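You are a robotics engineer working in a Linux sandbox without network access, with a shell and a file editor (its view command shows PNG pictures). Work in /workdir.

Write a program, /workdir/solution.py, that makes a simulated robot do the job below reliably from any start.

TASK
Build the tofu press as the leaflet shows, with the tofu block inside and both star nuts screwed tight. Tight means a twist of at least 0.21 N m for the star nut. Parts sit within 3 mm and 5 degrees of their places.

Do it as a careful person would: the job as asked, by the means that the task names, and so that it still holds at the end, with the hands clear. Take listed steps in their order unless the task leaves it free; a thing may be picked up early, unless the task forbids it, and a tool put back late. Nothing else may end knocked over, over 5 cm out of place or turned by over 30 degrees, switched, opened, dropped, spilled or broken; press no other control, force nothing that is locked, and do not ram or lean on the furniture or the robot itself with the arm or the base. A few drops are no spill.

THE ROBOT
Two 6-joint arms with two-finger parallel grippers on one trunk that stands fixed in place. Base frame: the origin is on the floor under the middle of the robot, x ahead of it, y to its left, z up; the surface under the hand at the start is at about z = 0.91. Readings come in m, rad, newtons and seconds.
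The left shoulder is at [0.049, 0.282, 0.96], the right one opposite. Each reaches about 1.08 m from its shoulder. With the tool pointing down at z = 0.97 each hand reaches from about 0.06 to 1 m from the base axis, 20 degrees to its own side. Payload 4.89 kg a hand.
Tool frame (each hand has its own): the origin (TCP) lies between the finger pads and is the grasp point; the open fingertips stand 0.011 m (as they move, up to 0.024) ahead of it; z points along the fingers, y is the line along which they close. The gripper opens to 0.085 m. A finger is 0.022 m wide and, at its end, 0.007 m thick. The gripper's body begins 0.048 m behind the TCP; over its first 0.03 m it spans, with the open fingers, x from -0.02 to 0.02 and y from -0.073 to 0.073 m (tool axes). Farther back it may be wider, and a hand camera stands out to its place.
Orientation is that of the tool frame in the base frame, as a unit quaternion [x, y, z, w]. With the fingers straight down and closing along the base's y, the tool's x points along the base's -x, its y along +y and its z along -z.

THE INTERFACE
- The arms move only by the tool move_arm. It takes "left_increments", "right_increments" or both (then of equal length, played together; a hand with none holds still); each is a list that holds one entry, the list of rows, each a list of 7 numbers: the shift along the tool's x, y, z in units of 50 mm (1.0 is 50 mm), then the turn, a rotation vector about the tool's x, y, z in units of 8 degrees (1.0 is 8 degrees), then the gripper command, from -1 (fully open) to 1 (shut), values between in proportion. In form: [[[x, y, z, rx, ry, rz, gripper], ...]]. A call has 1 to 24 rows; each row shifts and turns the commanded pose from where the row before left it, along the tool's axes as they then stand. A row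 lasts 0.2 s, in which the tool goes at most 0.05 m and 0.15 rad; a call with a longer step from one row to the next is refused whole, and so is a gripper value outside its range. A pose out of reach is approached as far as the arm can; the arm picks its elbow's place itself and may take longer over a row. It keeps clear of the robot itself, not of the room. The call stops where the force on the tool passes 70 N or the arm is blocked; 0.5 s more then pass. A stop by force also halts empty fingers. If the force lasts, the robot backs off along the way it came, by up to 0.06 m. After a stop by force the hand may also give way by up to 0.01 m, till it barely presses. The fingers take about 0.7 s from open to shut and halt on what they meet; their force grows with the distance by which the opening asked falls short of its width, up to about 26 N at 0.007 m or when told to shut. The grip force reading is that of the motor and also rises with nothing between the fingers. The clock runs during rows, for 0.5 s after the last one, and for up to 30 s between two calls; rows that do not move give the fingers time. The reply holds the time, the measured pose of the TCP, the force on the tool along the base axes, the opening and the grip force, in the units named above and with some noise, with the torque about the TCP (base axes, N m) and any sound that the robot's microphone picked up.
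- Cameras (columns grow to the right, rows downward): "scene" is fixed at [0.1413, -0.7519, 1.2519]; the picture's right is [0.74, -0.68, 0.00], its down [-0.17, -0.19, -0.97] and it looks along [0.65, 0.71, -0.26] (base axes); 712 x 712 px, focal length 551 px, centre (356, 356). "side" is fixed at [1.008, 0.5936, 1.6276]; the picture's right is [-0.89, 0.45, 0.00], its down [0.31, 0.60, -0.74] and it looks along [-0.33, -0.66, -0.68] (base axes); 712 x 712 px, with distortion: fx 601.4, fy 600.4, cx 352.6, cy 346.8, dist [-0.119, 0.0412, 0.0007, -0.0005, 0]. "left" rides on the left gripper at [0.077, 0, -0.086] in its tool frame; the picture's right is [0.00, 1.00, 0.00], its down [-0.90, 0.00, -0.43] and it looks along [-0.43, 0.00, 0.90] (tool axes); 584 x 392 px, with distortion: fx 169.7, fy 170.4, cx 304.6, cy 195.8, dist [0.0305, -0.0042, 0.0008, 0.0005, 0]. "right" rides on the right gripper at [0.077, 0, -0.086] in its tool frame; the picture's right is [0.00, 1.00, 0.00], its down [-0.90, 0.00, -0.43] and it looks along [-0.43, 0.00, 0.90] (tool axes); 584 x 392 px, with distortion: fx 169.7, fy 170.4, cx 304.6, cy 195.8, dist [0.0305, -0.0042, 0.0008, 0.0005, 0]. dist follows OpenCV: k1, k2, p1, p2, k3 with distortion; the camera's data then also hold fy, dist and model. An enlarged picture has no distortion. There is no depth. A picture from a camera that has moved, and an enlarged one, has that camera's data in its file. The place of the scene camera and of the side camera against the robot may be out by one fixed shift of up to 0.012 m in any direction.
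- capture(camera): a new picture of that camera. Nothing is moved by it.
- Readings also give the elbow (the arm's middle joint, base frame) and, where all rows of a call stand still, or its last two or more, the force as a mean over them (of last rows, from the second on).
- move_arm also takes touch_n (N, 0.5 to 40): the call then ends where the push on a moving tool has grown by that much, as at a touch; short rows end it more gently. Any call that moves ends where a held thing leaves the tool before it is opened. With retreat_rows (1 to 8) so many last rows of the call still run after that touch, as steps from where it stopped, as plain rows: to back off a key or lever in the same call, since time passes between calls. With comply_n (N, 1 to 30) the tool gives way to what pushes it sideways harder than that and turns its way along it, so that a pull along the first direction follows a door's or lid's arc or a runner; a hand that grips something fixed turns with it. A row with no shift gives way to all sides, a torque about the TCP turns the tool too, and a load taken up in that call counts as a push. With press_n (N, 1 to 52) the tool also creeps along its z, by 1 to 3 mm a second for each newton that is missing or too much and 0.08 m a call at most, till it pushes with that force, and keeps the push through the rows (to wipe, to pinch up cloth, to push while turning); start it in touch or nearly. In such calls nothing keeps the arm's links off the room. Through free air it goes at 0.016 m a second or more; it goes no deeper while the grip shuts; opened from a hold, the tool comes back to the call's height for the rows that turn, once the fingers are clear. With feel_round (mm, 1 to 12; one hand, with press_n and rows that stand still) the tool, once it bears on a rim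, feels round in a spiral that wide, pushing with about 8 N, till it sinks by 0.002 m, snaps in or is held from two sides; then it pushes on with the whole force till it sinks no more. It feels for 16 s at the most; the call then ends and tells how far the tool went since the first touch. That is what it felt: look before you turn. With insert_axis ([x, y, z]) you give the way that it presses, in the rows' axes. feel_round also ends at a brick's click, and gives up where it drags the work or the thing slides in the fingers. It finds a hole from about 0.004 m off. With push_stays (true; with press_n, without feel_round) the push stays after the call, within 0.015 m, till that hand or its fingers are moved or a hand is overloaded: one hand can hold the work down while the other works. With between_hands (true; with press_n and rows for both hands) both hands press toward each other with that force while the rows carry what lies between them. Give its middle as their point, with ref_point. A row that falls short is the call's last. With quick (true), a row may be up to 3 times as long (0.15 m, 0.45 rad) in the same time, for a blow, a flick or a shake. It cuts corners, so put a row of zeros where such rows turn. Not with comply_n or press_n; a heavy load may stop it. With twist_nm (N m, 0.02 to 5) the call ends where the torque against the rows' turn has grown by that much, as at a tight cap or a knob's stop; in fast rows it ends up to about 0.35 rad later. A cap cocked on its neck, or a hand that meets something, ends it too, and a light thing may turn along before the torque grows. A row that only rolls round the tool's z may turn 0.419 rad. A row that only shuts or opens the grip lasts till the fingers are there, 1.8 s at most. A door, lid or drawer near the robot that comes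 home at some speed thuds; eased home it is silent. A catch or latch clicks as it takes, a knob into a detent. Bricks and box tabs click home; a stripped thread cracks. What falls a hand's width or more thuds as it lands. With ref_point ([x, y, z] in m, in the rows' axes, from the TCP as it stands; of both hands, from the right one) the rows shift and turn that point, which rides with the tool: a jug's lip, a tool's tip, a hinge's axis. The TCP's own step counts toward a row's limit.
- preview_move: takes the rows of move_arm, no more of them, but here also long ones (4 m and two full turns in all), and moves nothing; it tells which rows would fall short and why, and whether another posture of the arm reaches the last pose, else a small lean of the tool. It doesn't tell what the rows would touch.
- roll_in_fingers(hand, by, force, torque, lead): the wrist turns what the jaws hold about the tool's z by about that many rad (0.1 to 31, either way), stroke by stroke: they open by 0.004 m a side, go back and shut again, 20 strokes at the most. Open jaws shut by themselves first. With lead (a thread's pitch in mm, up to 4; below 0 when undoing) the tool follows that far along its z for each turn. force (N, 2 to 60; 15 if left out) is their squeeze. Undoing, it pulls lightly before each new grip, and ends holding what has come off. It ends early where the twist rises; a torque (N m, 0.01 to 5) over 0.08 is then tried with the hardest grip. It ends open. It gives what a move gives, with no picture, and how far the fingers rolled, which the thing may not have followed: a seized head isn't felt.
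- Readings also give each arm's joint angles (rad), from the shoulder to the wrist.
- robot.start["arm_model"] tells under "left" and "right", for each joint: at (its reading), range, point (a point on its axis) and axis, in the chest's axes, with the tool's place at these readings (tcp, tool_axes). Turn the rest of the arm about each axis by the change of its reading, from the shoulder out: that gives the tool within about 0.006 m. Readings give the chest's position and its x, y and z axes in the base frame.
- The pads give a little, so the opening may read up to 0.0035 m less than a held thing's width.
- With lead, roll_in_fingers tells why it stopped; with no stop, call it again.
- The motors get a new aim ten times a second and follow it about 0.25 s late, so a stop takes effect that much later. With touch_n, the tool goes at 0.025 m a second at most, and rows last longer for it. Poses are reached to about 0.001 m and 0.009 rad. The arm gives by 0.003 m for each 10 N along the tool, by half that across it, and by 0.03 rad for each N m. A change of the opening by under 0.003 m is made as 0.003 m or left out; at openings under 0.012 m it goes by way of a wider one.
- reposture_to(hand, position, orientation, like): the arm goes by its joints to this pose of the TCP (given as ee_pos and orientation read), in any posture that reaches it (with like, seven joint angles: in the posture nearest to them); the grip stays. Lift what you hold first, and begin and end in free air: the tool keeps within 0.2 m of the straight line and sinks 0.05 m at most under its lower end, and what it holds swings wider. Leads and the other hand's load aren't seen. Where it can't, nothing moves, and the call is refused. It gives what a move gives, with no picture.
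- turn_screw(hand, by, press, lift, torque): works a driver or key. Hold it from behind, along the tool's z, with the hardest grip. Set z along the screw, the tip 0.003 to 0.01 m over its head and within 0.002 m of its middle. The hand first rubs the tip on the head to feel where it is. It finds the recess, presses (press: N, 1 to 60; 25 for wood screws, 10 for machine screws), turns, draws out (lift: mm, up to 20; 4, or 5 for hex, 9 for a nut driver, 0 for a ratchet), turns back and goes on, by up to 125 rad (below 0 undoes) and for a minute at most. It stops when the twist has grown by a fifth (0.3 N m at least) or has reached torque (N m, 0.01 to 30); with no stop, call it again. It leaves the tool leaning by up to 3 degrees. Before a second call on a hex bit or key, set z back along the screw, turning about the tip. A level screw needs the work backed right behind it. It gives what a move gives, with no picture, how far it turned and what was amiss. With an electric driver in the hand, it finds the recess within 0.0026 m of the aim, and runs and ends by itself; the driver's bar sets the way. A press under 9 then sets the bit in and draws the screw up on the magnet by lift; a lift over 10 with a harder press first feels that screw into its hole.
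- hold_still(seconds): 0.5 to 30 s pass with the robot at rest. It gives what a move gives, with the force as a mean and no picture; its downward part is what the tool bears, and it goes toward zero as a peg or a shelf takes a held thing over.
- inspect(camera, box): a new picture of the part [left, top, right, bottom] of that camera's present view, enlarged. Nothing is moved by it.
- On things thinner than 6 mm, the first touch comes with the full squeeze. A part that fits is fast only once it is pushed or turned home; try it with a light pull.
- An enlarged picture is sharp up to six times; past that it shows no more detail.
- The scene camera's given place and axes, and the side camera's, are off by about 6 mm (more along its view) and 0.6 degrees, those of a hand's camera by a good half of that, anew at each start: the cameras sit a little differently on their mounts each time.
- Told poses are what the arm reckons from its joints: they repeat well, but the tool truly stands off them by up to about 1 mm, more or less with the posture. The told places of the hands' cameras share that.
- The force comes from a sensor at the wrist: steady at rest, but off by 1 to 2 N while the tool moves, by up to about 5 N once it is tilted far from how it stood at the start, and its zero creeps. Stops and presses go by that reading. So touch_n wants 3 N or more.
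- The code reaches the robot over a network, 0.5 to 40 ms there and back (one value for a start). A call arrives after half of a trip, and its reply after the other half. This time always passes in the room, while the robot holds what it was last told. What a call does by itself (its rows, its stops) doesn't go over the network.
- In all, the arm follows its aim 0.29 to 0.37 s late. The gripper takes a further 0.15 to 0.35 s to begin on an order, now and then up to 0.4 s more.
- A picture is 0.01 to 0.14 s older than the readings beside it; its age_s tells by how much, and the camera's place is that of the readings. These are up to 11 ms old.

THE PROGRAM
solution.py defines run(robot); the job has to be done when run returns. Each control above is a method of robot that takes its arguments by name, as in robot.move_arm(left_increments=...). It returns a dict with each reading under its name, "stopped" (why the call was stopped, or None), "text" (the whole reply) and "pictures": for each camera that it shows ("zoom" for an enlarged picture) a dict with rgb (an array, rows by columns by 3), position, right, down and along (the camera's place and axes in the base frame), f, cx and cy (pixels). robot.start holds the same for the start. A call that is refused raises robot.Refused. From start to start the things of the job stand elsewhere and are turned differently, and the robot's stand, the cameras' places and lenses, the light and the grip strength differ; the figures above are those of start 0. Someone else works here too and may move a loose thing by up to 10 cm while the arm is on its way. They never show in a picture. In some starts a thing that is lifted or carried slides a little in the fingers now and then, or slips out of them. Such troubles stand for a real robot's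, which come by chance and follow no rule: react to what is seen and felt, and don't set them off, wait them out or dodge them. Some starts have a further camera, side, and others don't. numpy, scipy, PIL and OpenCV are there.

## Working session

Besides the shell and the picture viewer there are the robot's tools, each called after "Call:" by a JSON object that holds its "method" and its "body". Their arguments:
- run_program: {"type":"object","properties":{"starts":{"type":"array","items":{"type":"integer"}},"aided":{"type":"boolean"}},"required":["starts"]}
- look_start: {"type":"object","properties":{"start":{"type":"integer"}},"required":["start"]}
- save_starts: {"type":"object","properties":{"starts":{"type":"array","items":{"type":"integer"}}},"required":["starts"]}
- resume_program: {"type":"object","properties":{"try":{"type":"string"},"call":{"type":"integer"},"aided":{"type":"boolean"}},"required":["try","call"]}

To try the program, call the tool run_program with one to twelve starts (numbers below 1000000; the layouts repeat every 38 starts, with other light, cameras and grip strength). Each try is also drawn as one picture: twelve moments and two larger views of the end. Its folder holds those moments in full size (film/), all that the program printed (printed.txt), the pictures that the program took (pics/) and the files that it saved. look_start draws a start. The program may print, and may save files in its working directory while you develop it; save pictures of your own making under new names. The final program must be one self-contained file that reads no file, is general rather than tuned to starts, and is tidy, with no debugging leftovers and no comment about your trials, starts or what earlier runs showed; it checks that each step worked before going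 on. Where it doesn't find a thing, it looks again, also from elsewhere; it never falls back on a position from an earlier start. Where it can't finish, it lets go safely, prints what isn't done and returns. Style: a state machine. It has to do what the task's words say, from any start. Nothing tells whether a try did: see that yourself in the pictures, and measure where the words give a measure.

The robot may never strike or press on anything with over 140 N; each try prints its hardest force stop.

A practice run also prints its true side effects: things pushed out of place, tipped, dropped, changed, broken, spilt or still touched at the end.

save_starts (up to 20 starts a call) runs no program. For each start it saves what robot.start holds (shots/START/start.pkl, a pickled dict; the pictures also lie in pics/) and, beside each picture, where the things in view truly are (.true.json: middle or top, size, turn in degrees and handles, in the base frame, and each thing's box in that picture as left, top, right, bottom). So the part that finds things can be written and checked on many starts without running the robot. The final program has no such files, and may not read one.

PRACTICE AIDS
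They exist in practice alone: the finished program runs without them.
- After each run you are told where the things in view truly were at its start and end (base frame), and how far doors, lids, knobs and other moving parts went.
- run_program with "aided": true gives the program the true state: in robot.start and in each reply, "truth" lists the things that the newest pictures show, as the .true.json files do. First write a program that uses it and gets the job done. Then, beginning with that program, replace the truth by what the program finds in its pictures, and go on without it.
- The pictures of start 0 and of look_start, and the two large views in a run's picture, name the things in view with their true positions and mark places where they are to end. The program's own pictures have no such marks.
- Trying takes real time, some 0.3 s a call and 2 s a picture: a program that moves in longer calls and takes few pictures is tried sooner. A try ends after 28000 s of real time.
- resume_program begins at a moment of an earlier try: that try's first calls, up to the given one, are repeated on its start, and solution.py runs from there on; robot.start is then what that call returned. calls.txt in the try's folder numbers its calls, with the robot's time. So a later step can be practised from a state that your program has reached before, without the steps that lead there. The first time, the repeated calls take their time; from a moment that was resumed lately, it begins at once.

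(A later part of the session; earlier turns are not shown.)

View /workdir/runs/062_start134/film.png

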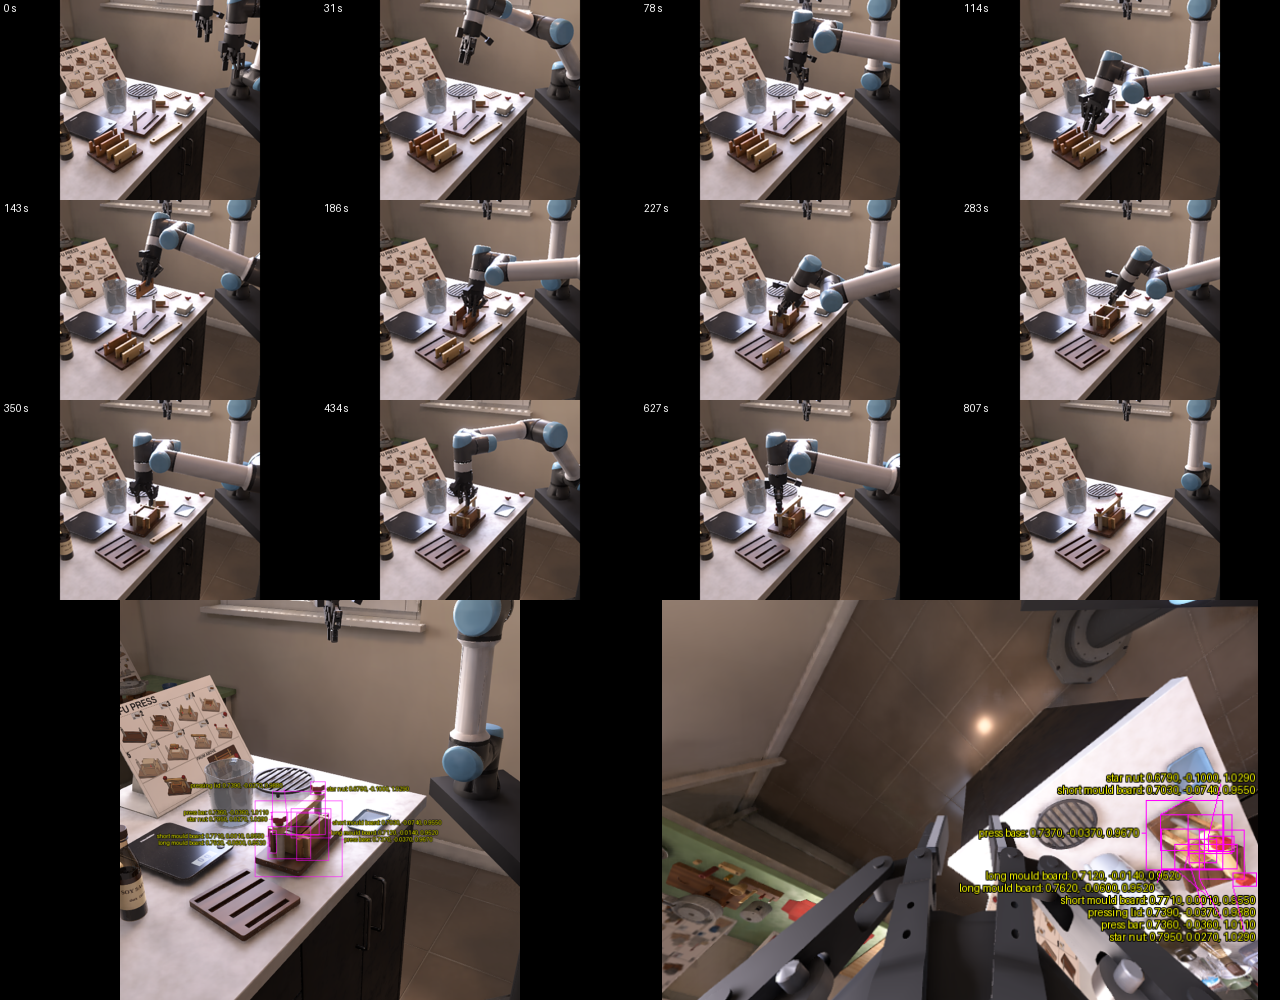

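```bash
cd /workdir && sed -n 1,560p solution.py
```

```text
"""Builds the tofu press: long boards, short boards, drain grid, tofu, lid, bar and two star nuts.

Every part is found by fitting a model of its edges to the pictures. A state machine fetches the parts in the
leaflet's order, measures how each one sits in the fingers, lowers it into place by touch and checks it in new
pictures. A part that has been moved or has slipped out is sought, set right and taken again.
"""

import collections
import enum
import functools
import itertools
import math

import cv2
import numpy as np
from scipy import ndimage
from scipy.optimize import least_squares
from scipy.spatial import cKDTree
from scipy.spatial.transform import Rotation

MM = 1e-3
DEG = math.pi / 180
UP = np.array([0.0, 0.0, 1.0])


# ---------------------------------------------------------------------------
# Poses are 4 x 4 matrices
# ---------------------------------------------------------------------------

def pose(position=(0, 0, 0), rotation=np.eye(3)):
    T = np.eye(4)
    T[:3, :3] = rotation
    T[:3, 3] = position
    return T


def shift(x=0.0, y=0.0, z=0.0):
    return pose((x, y, z))


def turn(x=0.0, y=0.0, z=0.0):
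    return pose(rotation=Rotation.from_rotvec([x, y, z]).as_matrix())


def twist(v):
    return shift(*v[:3]) @ turn(*v[3:])


def untwist(T):
    return np.r_[T[:3, 3], Rotation.from_matrix(T[:3, :3]).as_rotvec()]


def inv(T):
    return np.linalg.inv(T)


def apply(T, points):
    return np.asarray(points) @ T[:3, :3].T + T[:3, 3]


def about(point, move):
    """A move along the base axes that turns about the given point."""
    return shift(*point) @ move @ shift(*-np.asarray(point))


def heading(T):
    return math.atan2(T[1, 0], T[0, 0])


def wrap(angle, period=2 * math.pi):
    return (angle + period / 2) % period - period / 2


def unit(v):
    v = np.asarray(v, float)
    return v / np.maximum(np.linalg.norm(v, axis=-1, keepdims=True), 1e-12)


def norm(v):
    return float(np.linalg.norm(v))


# ---------------------------------------------------------------------------
# Edge models
# ---------------------------------------------------------------------------

def rounded(length, width, radius, steps=4):
    """Anticlockwise outline of a rectangle with round corners."""
    points = []
    for k, (sx, sy) in enumerate([(1, 1), (-1, 1), (-1, -1), (1, -1)]):
        for a in (np.linspace(0, 90, steps + 1) if radius else [0]):
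            a = (a + 90 * k) * DEG
            points.append([sx * (length / 2 - radius) + radius * math.cos(a),
                           sy * (width / 2 - radius) + radius * math.sin(a)])
    return np.array(points)


def circle(radius, count=24):
    a = np.arange(count) * 2 * math.pi / count
    return np.c_[np.cos(a), np.sin(a)] * np.reshape(radius, (-1, 1))


class Shape:
    """Points along a part's edges and the boxes that its bulk fills. Built in mm, kept in m."""

    def __init__(self, spacing=2.5):
        self.spacing = spacing
        self.samples = np.zeros((0, 14))
        self.boxes = []

    point = property(lambda self: self.samples[:, 0:3])
    tangent = property(lambda self: self.samples[:, 3:6])
    face_a = property(lambda self: self.samples[:, 6:9])
    face_b = property(lambda self: self.samples[:, 9:12])
    convex = property(lambda self: self.samples[:, 12] > 0)
    span = property(lambda self: self.samples[:, 13])

    def prism(self, outline, bottom, top, chamfer=0.0, frame=np.eye(4), hole=False, rims=(True, True)):
        """Add the edges of an outline drawn from bottom to top, its rims chamfered."""
        ring = np.c_[outline, np.zeros(len(outline))][::-1 if hole else 1]
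        out = np.cross(unit(np.roll(ring, -1, 0) - ring), UP)
        before = np.roll(out, 1, 0)
        inner = ring - chamfer * (out + before) / (1 + (out * before).sum(1))[:, None]
        rows = []

        def edge(p, q, a, b, convex, count):
            along = (np.arange(count)[:, None] + 0.5) / count
            rest = np.r_[unit(q - p), a, b, convex, norm(q - p) / count * MM]
            rows.append(np.c_[(p + along * (q - p)) * MM, np.tile(rest, (count, 1))])

        for i in range(len(ring)):
            j = (i + 1) % len(ring)
            count = max(1, round(norm(ring[j] - ring[i]) / self.spacing))
            for z, sense, shown in ((bottom, -1, rims[0]), (top, 1, rims[1])):
                cap = sense * UP
                if not shown:
                    edge(ring[i] + z * UP, ring[j] + z * UP, out[i], -cap, False, count)
                elif chamfer:
                    bevel = unit(out[i] + cap)
                    low = z * UP - chamfer * cap
                    edge(inner[i] + z * UP, inner[j] + z * UP, cap, bevel, True, count)
                    edge(ring[i] + low, ring[j] + low, bevel, out[i], True, count)
                else:
                    edge(ring[i] + z * UP, ring[j] + z * UP, cap, out[i], True, count)
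            edge(ring[i] + (bottom + chamfer) * UP, ring[i] + (top - chamfer) * UP, before[i], out[i],
                 np.cross(before[i], out[i])[2] > 0, max(1, round((top - bottom) / self.spacing)))
        self._add(np.vstack(rows), frame)
        return self

    def bulk(self, xs, ys, zs, frame=np.eye(4)):
        """Add a box that hides what lies behind it."""
        low, high = np.sort(np.array([xs, ys, zs], float), 1).T * MM
        self.boxes.append((frame @ shift(*(low + high) / 2), (high - low) / 2))
        return self

    def column(self, radius, zs, frame=np.eye(4)):
        """Add the bulk of an upright cylinder."""
        side = (-0.68 * radius, 0.68 * radius)
        return self.bulk(side, side, zs, frame).bulk(side, side, zs, frame @ turn(z=math.pi / 4))

    def join(self, other, frame):
        """Add another shape, standing at the given pose."""
        self._add(other.samples.copy(), frame)
        self.boxes += [(frame @ T, half) for T, half in other.boxes]
        return self

    def _add(self, rows, frame):
        for k in range(0, 12, 3):
            rows[:, k:k + 3] = rows[:, k:k + 3] @ frame[:3, :3].T
        rows[:, :3] += frame[:3, 3]
        self.samples = np.vstack([self.samples, rows])

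    def boxes_at(self, T):
        return [(T @ B, half) for B, half in self.boxes]

    def edges_from(self, eye):
        """Which points show as edges to an eye in the shape's frame, and how much each one counts."""
        toward = unit(eye - self.point)
        a, b = (toward * self.face_a).sum(1), (toward * self.face_b).sum(1)
        outline = (a * b < 0) & self.convex
        crease = (a > 0.05) & (b > 0.05) & ((self.face_a * self.face_b).sum(1) < 0.8)
        index = np.flatnonzero(outline | crease)
        index = index[~hidden(self.point[index], eye, self.boxes)]
        return index, np.where(outline[index], 1.0, 0.4) * self.span[index] / (2.5 * MM)


def hidden(points, eye, boxes):
    """Which points have a box between them and the eye."""
    result = np.zeros(len(points), bool)
    for T, half in boxes:
        origin = (eye - T[:3, 3]) @ T[:3, :3]
        ray = (points - eye) @ T[:3, :3]
        ray[np.abs(ray) < 1e-9] = 1e-9
        a, b = (-half - origin) / ray, (half - origin) / ray
        enter, leave = np.minimum(a, b).max(1), np.maximum(a, b).min(1)
        result |= (0 < enter) & (enter < leave) & (enter < 0.997)
    return result


def clearance(points, boxes):
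    """The least distance from any of the points to any of the boxes; below zero one lies inside."""
    if not len(points) or not boxes:
        return math.inf
    T, half = (np.array(column) for column in zip(*boxes))
    out = np.abs(T[:, :3, :3].transpose(0, 2, 1) @ (points.T - T[:, :3, 3:])) - half[..., None]
    deepest = out.max(1).min()
    return deepest if deepest < 0 else math.sqrt((np.maximum(out, 0) ** 2).sum(1).min())


def hull(points):
    """The outline round points, as seen from above."""
    return cv2.convexHull(points[:, :2].astype(np.float32))


def outside(outline, points):
    """How far the farthest of the points lies outside an outline, as seen from above."""
    return max([0.0] + [-cv2.pointPolygonTest(outline, (float(x), float(y)), True) for x, y, _ in points])


def lattice(boxes, steps=(-1, 1)):
    """Points spread through each box, by default its corners."""
    spread = np.array(list(itertools.product(steps, repeat=3)))
    return np.vstack([apply(T, spread * half) for T, half in boxes] or [np.zeros((0, 3))])


# ---------------------------------------------------------------------------
# The kit. Each part's frame lies in the middle of its underside, x along its length.
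# ---------------------------------------------------------------------------

COUNTER = 0.91
DECK, GROOVE_FLOOR, GROOVE_Y, WALL_TOP = 20, 14, 34, 70
POST_X, SHOULDER, STUD_TOP = 86, 94, 114
NOTCH_X, NOTCH_DEPTH, SLOT = 50.4, 25, 10.8
RACK_FLOOR, DISH_FLOOR = 5, 5
RACK_SLOTS = {"long board": (22, 66), "short board": (-22, -66)}


def base_shape():
    shape = Shape().prism(rounded(212, 116, 6), 3, DECK, 1)
    shape.bulk((-103, 103), (-57, 57), (0, GROOVE_FLOOR - 1)).bulk((-103, 103), (-28, 28), (0, DECK - 0.6))
    for side in (-1, 1):
        groove = rounded(136.8, SLOT, 0) + [0, side * GROOVE_Y]
        shape.prism(groove, GROOVE_FLOOR, DECK, 1, hole=True, rims=(False, True))
        shape.bulk((-103, 103), (side * 40, side * 57), (0, DECK - 0.6))
        shape.bulk((side * 69, side * 105), (-55, 55), (0, DECK - 0.6))
        post = shift(side * POST_X * MM)
        for radius, bottom, top in ((9, DECK, SHOULDER), (4, SHOULDER, STUD_TOP)):
            shape.prism(circle(radius), bottom, top, 0.8, post, rims=(False, True))
            shape.column(radius, (bottom, top - 0.6), post)
    return shape


def rack_shape():
    shape = Shape().prism(rounded(154, 164, 6), 1, 13, 1).bulk((-75, 75), (-80, 80), (0, RACK_FLOOR - 1))
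    for y in (-88, -44, 0, 44, 88):
        shape.bulk((-75, 75), np.clip((y - 15.5, y + 15.5), -80, 80), (0, 12.4))
    for name, length in (("long board", 140), ("short board", 108)):
        for y in RACK_SLOTS[name]:
            shape.prism(rounded(length, 11, 0) + [0, y], RACK_FLOOR, 13, 1, hole=True, rims=(False, True))
    return shape


def dish_shape():
    shape = Shape().prism(rounded(112, 80, 12), 0, 10, rims=(False, True))
    return shape.bulk((-50, 50), (-35, 35), (0, DISH_FLOOR - 1))


def scale_shape():
    shape = Shape().prism(rounded(220, 168, 18), 4, 18)
    shape.prism(rounded(25, 61, 0) + [85, 0], 17.8, 18, hole=True, rims=(False, True))
    return shape.bulk((-109, 109), (-72, 72), (0, 17.4)).bulk((-98, 98), (-83, 83), (0, 17.4))


def board_shape(length, height, notch, notches_up):
    end, a, b, low = length / 2, notch - SLOT / 2, notch + SLOT / 2, height - NOTCH_DEPTH
    half = np.array([(end, 0), (end, height), (b + 1.2, height), (b, height - 1.2), (b, low),
                     (a, low), (a, height - 1.2), (a - 1.2, height)])
    frame = turn(x=math.pi / 2) if notches_up else shift(z=height * MM) @ turn(x=-math.pi / 2)
    shape = Shape().prism(np.vstack([half, half[::-1] * [-1, 1]]), -5, 5, 1, frame)
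    for left, right, top in ((-end, end, low), (-a, a, height), (b, end, height), (-end, -b, height)):
        shape.bulk((left + 0.9, right - 0.9), (0.9, top - 1), (-4.1, 4.1), frame)
    return shape


def grid_shape():
    shape = Shape().prism(rounded(88, 55, 2, 2), 0, 9, 1).bulk((-43, 43), (-26.5, 26.5), (1.2, 7.8))
    for x in range(-30, 31, 15):
        shape.prism(rounded(4, 38, 0) + [x, 0], 0, 9, 1, hole=True)
    return shape


def tofu_shape(width):
    shape = Shape().prism(rounded(83.6, width, 2, 2), 0, 32.6, 1.2)
    return shape.bulk((-41, 41), (1 - width / 2, width / 2 - 1), (1, 32))


def lid_shape():
    shape = Shape().prism(rounded(88, 55, 2, 2), 0, 10, 1).bulk((-43, 43), (-26.5, 26.5), (0.6, 9.4))
    shape.prism(rounded(52, 22, 1.5, 2), 10, 31, 1, rims=(False, True))
    return shape.bulk((-25.3, 25.3), (-10.3, 10.3), (10, 30.3))


def bar_shape():
    shape = Shape().prism(rounded(204, 26, 8), 0, 14, 1.2).bulk((-99, 99), (-12, 12), (1.3, 12.7))
    for side in (-1, 1):
        shape.prism(circle(4.7, 16) + [side * POST_X, 0], 0, 14, 1.2, hole=True)
    return shape


def nut_shape():
    """A six-lobed knob on a boss; two of its flats face along y."""
    lobes = 15.6 + 1.63 * np.cos(np.arange(48) * math.pi / 4)
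    shape = Shape().prism(circle(lobes, 48), 10, 23, 1).prism(circle(9), 0, 10, rims=(True, False))
    shape.prism(circle(4.2, 12), 0, 3, hole=True, rims=(True, False))
    return shape.column(14, (10.6, 22.4)).column(9, (0, 10))


Grip = collections.namedtuple("Grip", "width height offsets tilts", defaults=((0,), (0,)))
Faces = collections.namedtuple("Faces", "frame width room", defaults=(math.inf,))


def notch_faces(length, notch, height):
    """A board's ears and its middle, as pinched with a finger in a notch."""
    inner, outer, room = notch - SLOT / 2, notch + SLOT / 2, SLOT - 7.4
    spans = [(outer, length / 2), (-length / 2, -outer)] + [(-inner, inner)] * (inner < 40)
    return [Faces(shift((a + b) / 2 * MM, 0, height * MM) @ turn(z=math.pi / 2), b - a, room) for a, b in spans]


def nut_faces():
    """A nut's lobes and its boss, as pinched from each side."""
    return [Faces(shift(z=z * MM) @ turn(z=(angle + 60 * k) * DEG), width)
            for z, angle, width in ((16, 30, 33), (5, 0, 18), (5, 30, 18)) for k in range(3)]


class Kind:
    """A sort of part: its looks, the turn after which it looks the same, and how it is held and built in.

    The proof is the share of its edges that a picture must bear out. A grip tells the width between the pads,
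    the fingertips' height on the part, the offsets along it and the tilts of the hand, the best first. Other
    faces by which it can be pinched lie across the y of their frame, with so much room for the fingers to open.
    The entry is the height on the base at which the part begins to go in, and the play is how far it may be off
    there. A reversible part is the same upside down.
    """

    def __init__(self, name, shape, colours, proof, period=math.pi, grip=None, seats=(), entry=0, play=0, push=8,
                 reversible=False, faces=()):
        self.name, self.shape, self.colours, self.proof = name, shape, colours, proof
        self.period, self.grip, self.reversible, self.faces = period, grip, reversible, list(faces)
        self.seats = [shift(x * MM, y * MM, z * MM) @ turn(z=yaw * DEG) for x, y, z, yaw in seats]
        self.entry, self.play, self.push = entry * MM, play * MM, push
        self.size = shape.point.max(0) * [2, 2, 1]
        self.middle = self.size[2] / 2 * UP
        self.turns = [turn(z=k * period) for k in range(round(2 * math.pi / period))]
        self.flip = about(self.middle, turn(x=math.pi))

    def shifts(self, T, other):
        """How its corners are shifted between two poses of the part, its symmetry aside."""
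        corners = lattice([(shift(*self.middle), self.size / 2)])
        return min((apply(T @ spin, corners) - apply(other, corners) for spin in self.turns), key=norm)

    def apart(self, T, other):
        return np.linalg.norm(self.shifts(T, other), axis=1).max()

    def sits(self, T, place):
        """Whether the part at this pose has come to rest at a place."""
        x, y, z = np.abs(self.shifts(T, place)).max(0)
        return z < 2.5 * MM and max(x, y) < 3 * MM + 3 * self.play


BASE = Kind("base", base_shape(), ["brown"], 0.47, grip=Grip(18, 72, (-POST_X,), (0, 15, 30)))
RACK = Kind("rack", rack_shape(), ["brown"], 0.47, 2 * math.pi)
DISH = Kind("dish", dish_shape(), [], 1)
SCALE = Kind("scale", scale_shape(), ["dark"], 0.57, 2 * math.pi)
LONG = Kind("long board", board_shape(136, 56, NOTCH_X, True), ["orange"], 0.55,
            grip=Grip(10, 32, (0, -12, 12, -24), (20, 10, 30, 0, 38, -12)), faces=notch_faces(136, NOTCH_X, 48),
            seats=[(0, y, GROOVE_FLOOR, 0) for y in (-GROOVE_Y, GROOVE_Y)], entry=DECK, play=0.4)
SHORT = Kind("short board", board_shape(104, 50, GROOVE_Y, False), ["yellow"], 0.55,
             grip=Grip(10, 36, (-2.5, 0), (30, 25, 35)), faces=notch_faces(104, GROOVE_Y, 8),
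             seats=[(x, 0, DECK, 90) for x in (-NOTCH_X, NOTCH_X)], entry=WALL_TOP, play=0.4)
GRID = Kind("drain grid", grid_shape(), ["orange"], 0.68, grip=Grip(55, 3.5, (0, -8, 8, -16), (0, 8, -8)),
            seats=[(0, 0, DECK, 0)], entry=WALL_TOP, play=0.4, reversible=True)
TOFU = Kind("tofu", tofu_shape(52), ["white"], 0.6, grip=Grip(52, 15, (0, -8), (0, 10, -10, 20)),
            seats=[(0, 0, 29, 0)], entry=WALL_TOP, play=1.0, push=3, reversible=True)
LID = Kind("lid", lid_shape(), ["orange", "yellow"], 0.58, grip=Grip(22, 15, (0, -8), (0, 10, -10, 20)),
           faces=[Faces(shift(z=5 * MM), 55)], seats=[(0, 0, 62, 0)], entry=WALL_TOP, play=0.6, push=4)
BAR = Kind("bar", bar_shape(), ["yellow"], 0.54, grip=Grip(26, 3.5, (0, -10), (0, 10, -10)),
           seats=[(0, 0, SHOULDER, 0)], entry=STUD_TOP, play=0.5, reversible=True)
NUT = Kind("star nut", nut_shape(), ["red"], 0.6, math.pi / 3, grip=Grip(29.7, 9), faces=nut_faces(),
           seats=[(x, 0, 108, 0) for x in (-POST_X, POST_X)], entry=STUD_TOP, play=0.5)
ON_COUNTER = [BASE, RACK, GRID, TOFU, LID, BAR, NUT]
LEAFLET = [LONG, LONG, SHORT, SHORT, GRID, TOFU, LID, BAR, NUT, NUT]


# ---------------------------------------------------------------------------
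# Finding edge models in pictures
# ---------------------------------------------------------------------------

# Ranges of lightness, chroma and hue in CIE Lab, and how softly each range ends.
COLOURS = {"red": ((20, 75), (36, 99), (10, 41)),
           "brown": ((20, 62), (17, 35), (36, 57)),
           "orange": ((30, 88), (28, 60), (49, 69)),
           "yellow": ((45, 100), (24, 55), (64, 112)),
           "white": ((70, 100), (0, 17), (-180, 180)),
           "dark": ((20, 35), (0, 2), (-180, 180))}
COLOUR_MARGIN = (20, 9, 9)
WORKSPACE = np.array([[0.12, -0.7], [1.2, 0.7]])

# How far a pose may be off its guess: shifts along x, y, z and turns about them.
FLAT = np.array([20 * MM, 20 * MM, 0, 0, 0, 10 * DEG])
LOOSE = np.array([20 * MM, 20 * MM, 6 * MM, 4 * DEG, 4 * DEG, 10 * DEG])
IN_PLANE, UPRIGHT = (0, 1, 5), (0, 2, 4)


def likeness(lab, colours):
    """How well Lab values fit any of the named colours, from 0 to 1."""
    values = (lab[..., 0], np.hypot(lab[..., 1], lab[..., 2]), np.degrees(np.arctan2(lab[..., 2], lab[..., 1])))
    return np.max([np.prod([np.clip(1 + np.minimum(v - low, high - v) / margin, 0, 1)
                            for v, (low, high), margin in zip(values, COLOURS[name], COLOUR_MARGIN)], 0)
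                   for name in colours], 0).astype(np.float32)


class View:
    """An undistorted picture, its camera's pose and the boxes of the hand that stands in its way."""

    def __init__(self, picture, camera, blinds=()):
        lab = cv2.cvtColor(np.asarray(picture["rgb"], np.float32) / 255, cv2.COLOR_RGB2Lab)
        self.lab = cv2.GaussianBlur(lab, (0, 0), 0.7)
        self.size = np.array(lab.shape[1::-1])
        self.f, self.centre = picture["f"], np.array([picture["cx"], picture["cy"]]) - 0.5
        self.camera, self.blinds = camera, list(blinds)

    eye = property(lambda self: self.camera[:3, 3])

    def project(self, points):
        local = apply(inv(self.camera), points)
        return local[..., :2] / np.maximum(local[..., 2:], 1e-3) * self.f + self.centre

    def frames(self, points):
        pixels = self.project(points)
        return ((pixels > 3) & (pixels < self.size - 4)).all(-1)

    def sees(self, points, boxes):
        return self.frames(points) & ~hidden(points, self.eye, self.blinds + list(boxes))

    def sample(self, pixels, method=cv2.INTER_LINEAR):
        pixels = pixels.astype(np.float32)
        return cv2.remap(self.lab, pixels[..., 0], pixels[..., 1], method, borderMode=cv2.BORDER_REPLICATE)

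    def tint(self, shape, T, boxes, colours):
        """How much of a shape's bulk shows one of the colours."""
        points = lattice(shape.boxes_at(T), (-0.6, 0, 0.6))
        points = points[self.sees(points, boxes)]
        return float(likeness(self.sample(self.project(points)[None]), colours).mean()) if len(points) else 0.0


def edges_across(view, pixels, along, across, width):
    """The places and strengths of the strongest edges on a line across each pixel."""
    steps = np.arange(-2 * width, 2 * width + 1) / 2
    line = pixels[:, None] + steps[:, None] * across[:, None]
    profile = sum(view.sample(line + k * along[:, None], cv2.INTER_CUBIC) for k in (-0.4, -0.2, 0, 0.2, 0.4)) / 5
    slope = np.linalg.norm(profile[:, 2:] - profile[:, :-2], axis=2)
    slope *= 50 / np.clip(profile[:, 1:-1, 0], 25, 50)
    before, middle, after = slope[:, :-2], slope[:, 1:-1], slope[:, 2:]
    peak = middle * ((middle > before) & (middle >= after) & (middle > 0.8))
    place = steps[2:-2] + 0.25 * (before - after) / np.minimum(before - 2 * middle + after, -1e-6)
    best = np.argsort(-peak, axis=1)[:, :max(4, width // 3)]
    peak = np.take_along_axis(peak, best, 1)
    return np.take_along_axis(place, best, 1), peak ** 2 / (peak ** 2 + 2.5 ** 2)


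class Trace:
    """The edges that some views show across each visible edge point of a shape."""

    def __init__(self, views, shape, T, boxes, reach):
        self.whole = 0.0
        found = [self._follow(view, shape, T, boxes, reach) for view in views]
        self.points, self.weight, self.pixel, self.lever = (np.concatenate([f[k] for f in found]) for k in range(4))
        peaks = max(f[4].shape[1] for f in found)
        self.offset, self.strength = (np.vstack([np.pad(f[k], ((0, 0), (0, peaks - f[k].shape[1]))) for f in found])
                                      for k in (4, 5))

    def _follow(self, view, shape, T, boxes, reach):
        index, weight = shape.edges_from(apply(inv(T), view.eye))
        self.whole += weight.sum()
        shown = view.sees(apply(T, shape.point[index]), boxes)
        index, weight = index[shown], weight[shown]
        points = apply(T, shape.point[index])
        pixels, local = view.project(points), apply(inv(view.camera), points)
        along = view.project(points + shape.tangent[index] @ T[:3, :3].T * MM) - pixels
        across = unit(along)[:, ::-1] * [1, -1]
        pixel = local[:, 2] / view.f
        lever = np.c_[across, -(across * local[:, :2]).sum(1) / local[:, 2]] @ view.camera[:3, :3].T
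        place = strength = np.zeros((0, 1))
        if len(index):
            along = unit(along) * np.maximum(np.linalg.norm(along, axis=1) * shape.span[index] / MM, 3)[:, None]
            place, strength = edges_across(view, pixels, along, across, min(int(reach / np.median(pixel)) + 5, 150))
        return points, weight, pixel, lever, place * pixel[:, None], strength

    def jacobian(self, frame):
        """How far each point moves across its edge as the shape shifts and turns in the frame."""
        lever = self.lever @ frame[:3, :3]
        return np.c_[lever, np.cross(apply(inv(frame), self.points), lever)]

    def match(self, moved, gate):
        """For each point, moved across its edge by so much: the way to the best edge near it, and its worth."""
        error = self.offset - moved[:, None]
        worth = self.strength * np.exp(-0.5 * (error / np.maximum(gate, 0.8 * self.pixel)[:, None]) ** 2)
        best = np.arange(len(moved)), worth.argmax(1)
        return error[best], worth[best]

    def sweep(self, frame, axes, reach):
        """The best of all moves along three axes of the frame that shift no point by much more than the reach."""
        J = self.jacobian(frame)[:, axes]
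        cell = max(reach / 9, 0.35 * MM, 0.7 * np.median(self.pixel))
        count = math.ceil(reach / cell)
        scale = cell / np.where(np.array(axes) < 3, 1.0, np.maximum(np.percentile(np.abs(J), 90, axis=0), 5 * MM))
        moves = np.array(list(itertools.product(range(-count, count + 1), repeat=3)), float)
        bins = np.arange(-4 * count, 4 * count + 1) * cell / 2
        ridge = np.array([self.match(np.full(len(J), place), 0.7 * cell)[1] for place in bins]).T
        ridge = (ridge * self.weight[:, None]).astype(np.float32)
        some = slice(None, None, 1 + len(J) // 500)
        column = np.rint((moves * scale) @ J[some].T / (cell / 2)).astype(int) + 4 * count
        score = ridge[some][np.arange(column.shape[1]), column.clip(0, len(bins) - 1)].sum(1)
        score *= 1 - 0.04 * (moves ** 2).sum(1) / count ** 2
        move = np.zeros(6)
        move[list(axes)] = moves[score.argmax()] * scale
        return move, cell


Fit = collections.namedtuple("Fit", "pose support firm seen information")


def fit(views, shape, T, boxes=(), reach=6 * MM, sigma=FLAT, pivot=np.eye(4), axes=IN_PLANE):
    """Move a shape from its guessed pose till its edges lie on those of the views.

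    The freedoms are counted in the pivot frame, given in the shape's own. Tells the pose, the share of the
    visible edges that the views bear out, that share for the direction of the shift that is borne out least,
    the share of the edges that is visible, and the information on the freedoms.
    """
    start = frame = T @ pivot
    prior = 1 / np.maximum(sigma, 1e-6) ** 2
    gate = reach / 2
    for stage in range(4):
        trace = Trace(views, shape, frame @ inv(pivot), boxes, 1.5 * reach if stage == 0 else 3 * gate)
        if len(trace.weight) < 12:
            return Fit(T, 0.0, 0.0, 0.0, np.zeros((6, 6)))
        move = np.zeros(6)
        if stage == 0 and reach > 1.2 * MM:
            move, gate = trace.sweep(frame, axes, reach)
        J, drift = trace.jacobian(frame), untwist(inv(start) @ frame)
        for _ in range(4):
            error, worth = trace.match(J @ move, gate)
            weight = worth * trace.weight / np.maximum(0.6 * MM, 1.5 * trace.pixel) ** 2
            information = J.T @ (J * weight[:, None])
            move += np.linalg.solve(information + np.diag(prior), J.T @ (weight * error) - prior * (drift + move))
        frame = frame @ twist(move)
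        gate = max(0.55 * gate, 0.25 * MM)
    worth = trace.match(J @ move, 0.35 * MM)[1]
    support = float(np.average(worth, weights=trace.weight))
    pull = trace.weight[:, None] * (trace.lever @ frame[:3, :2]) ** 2
```

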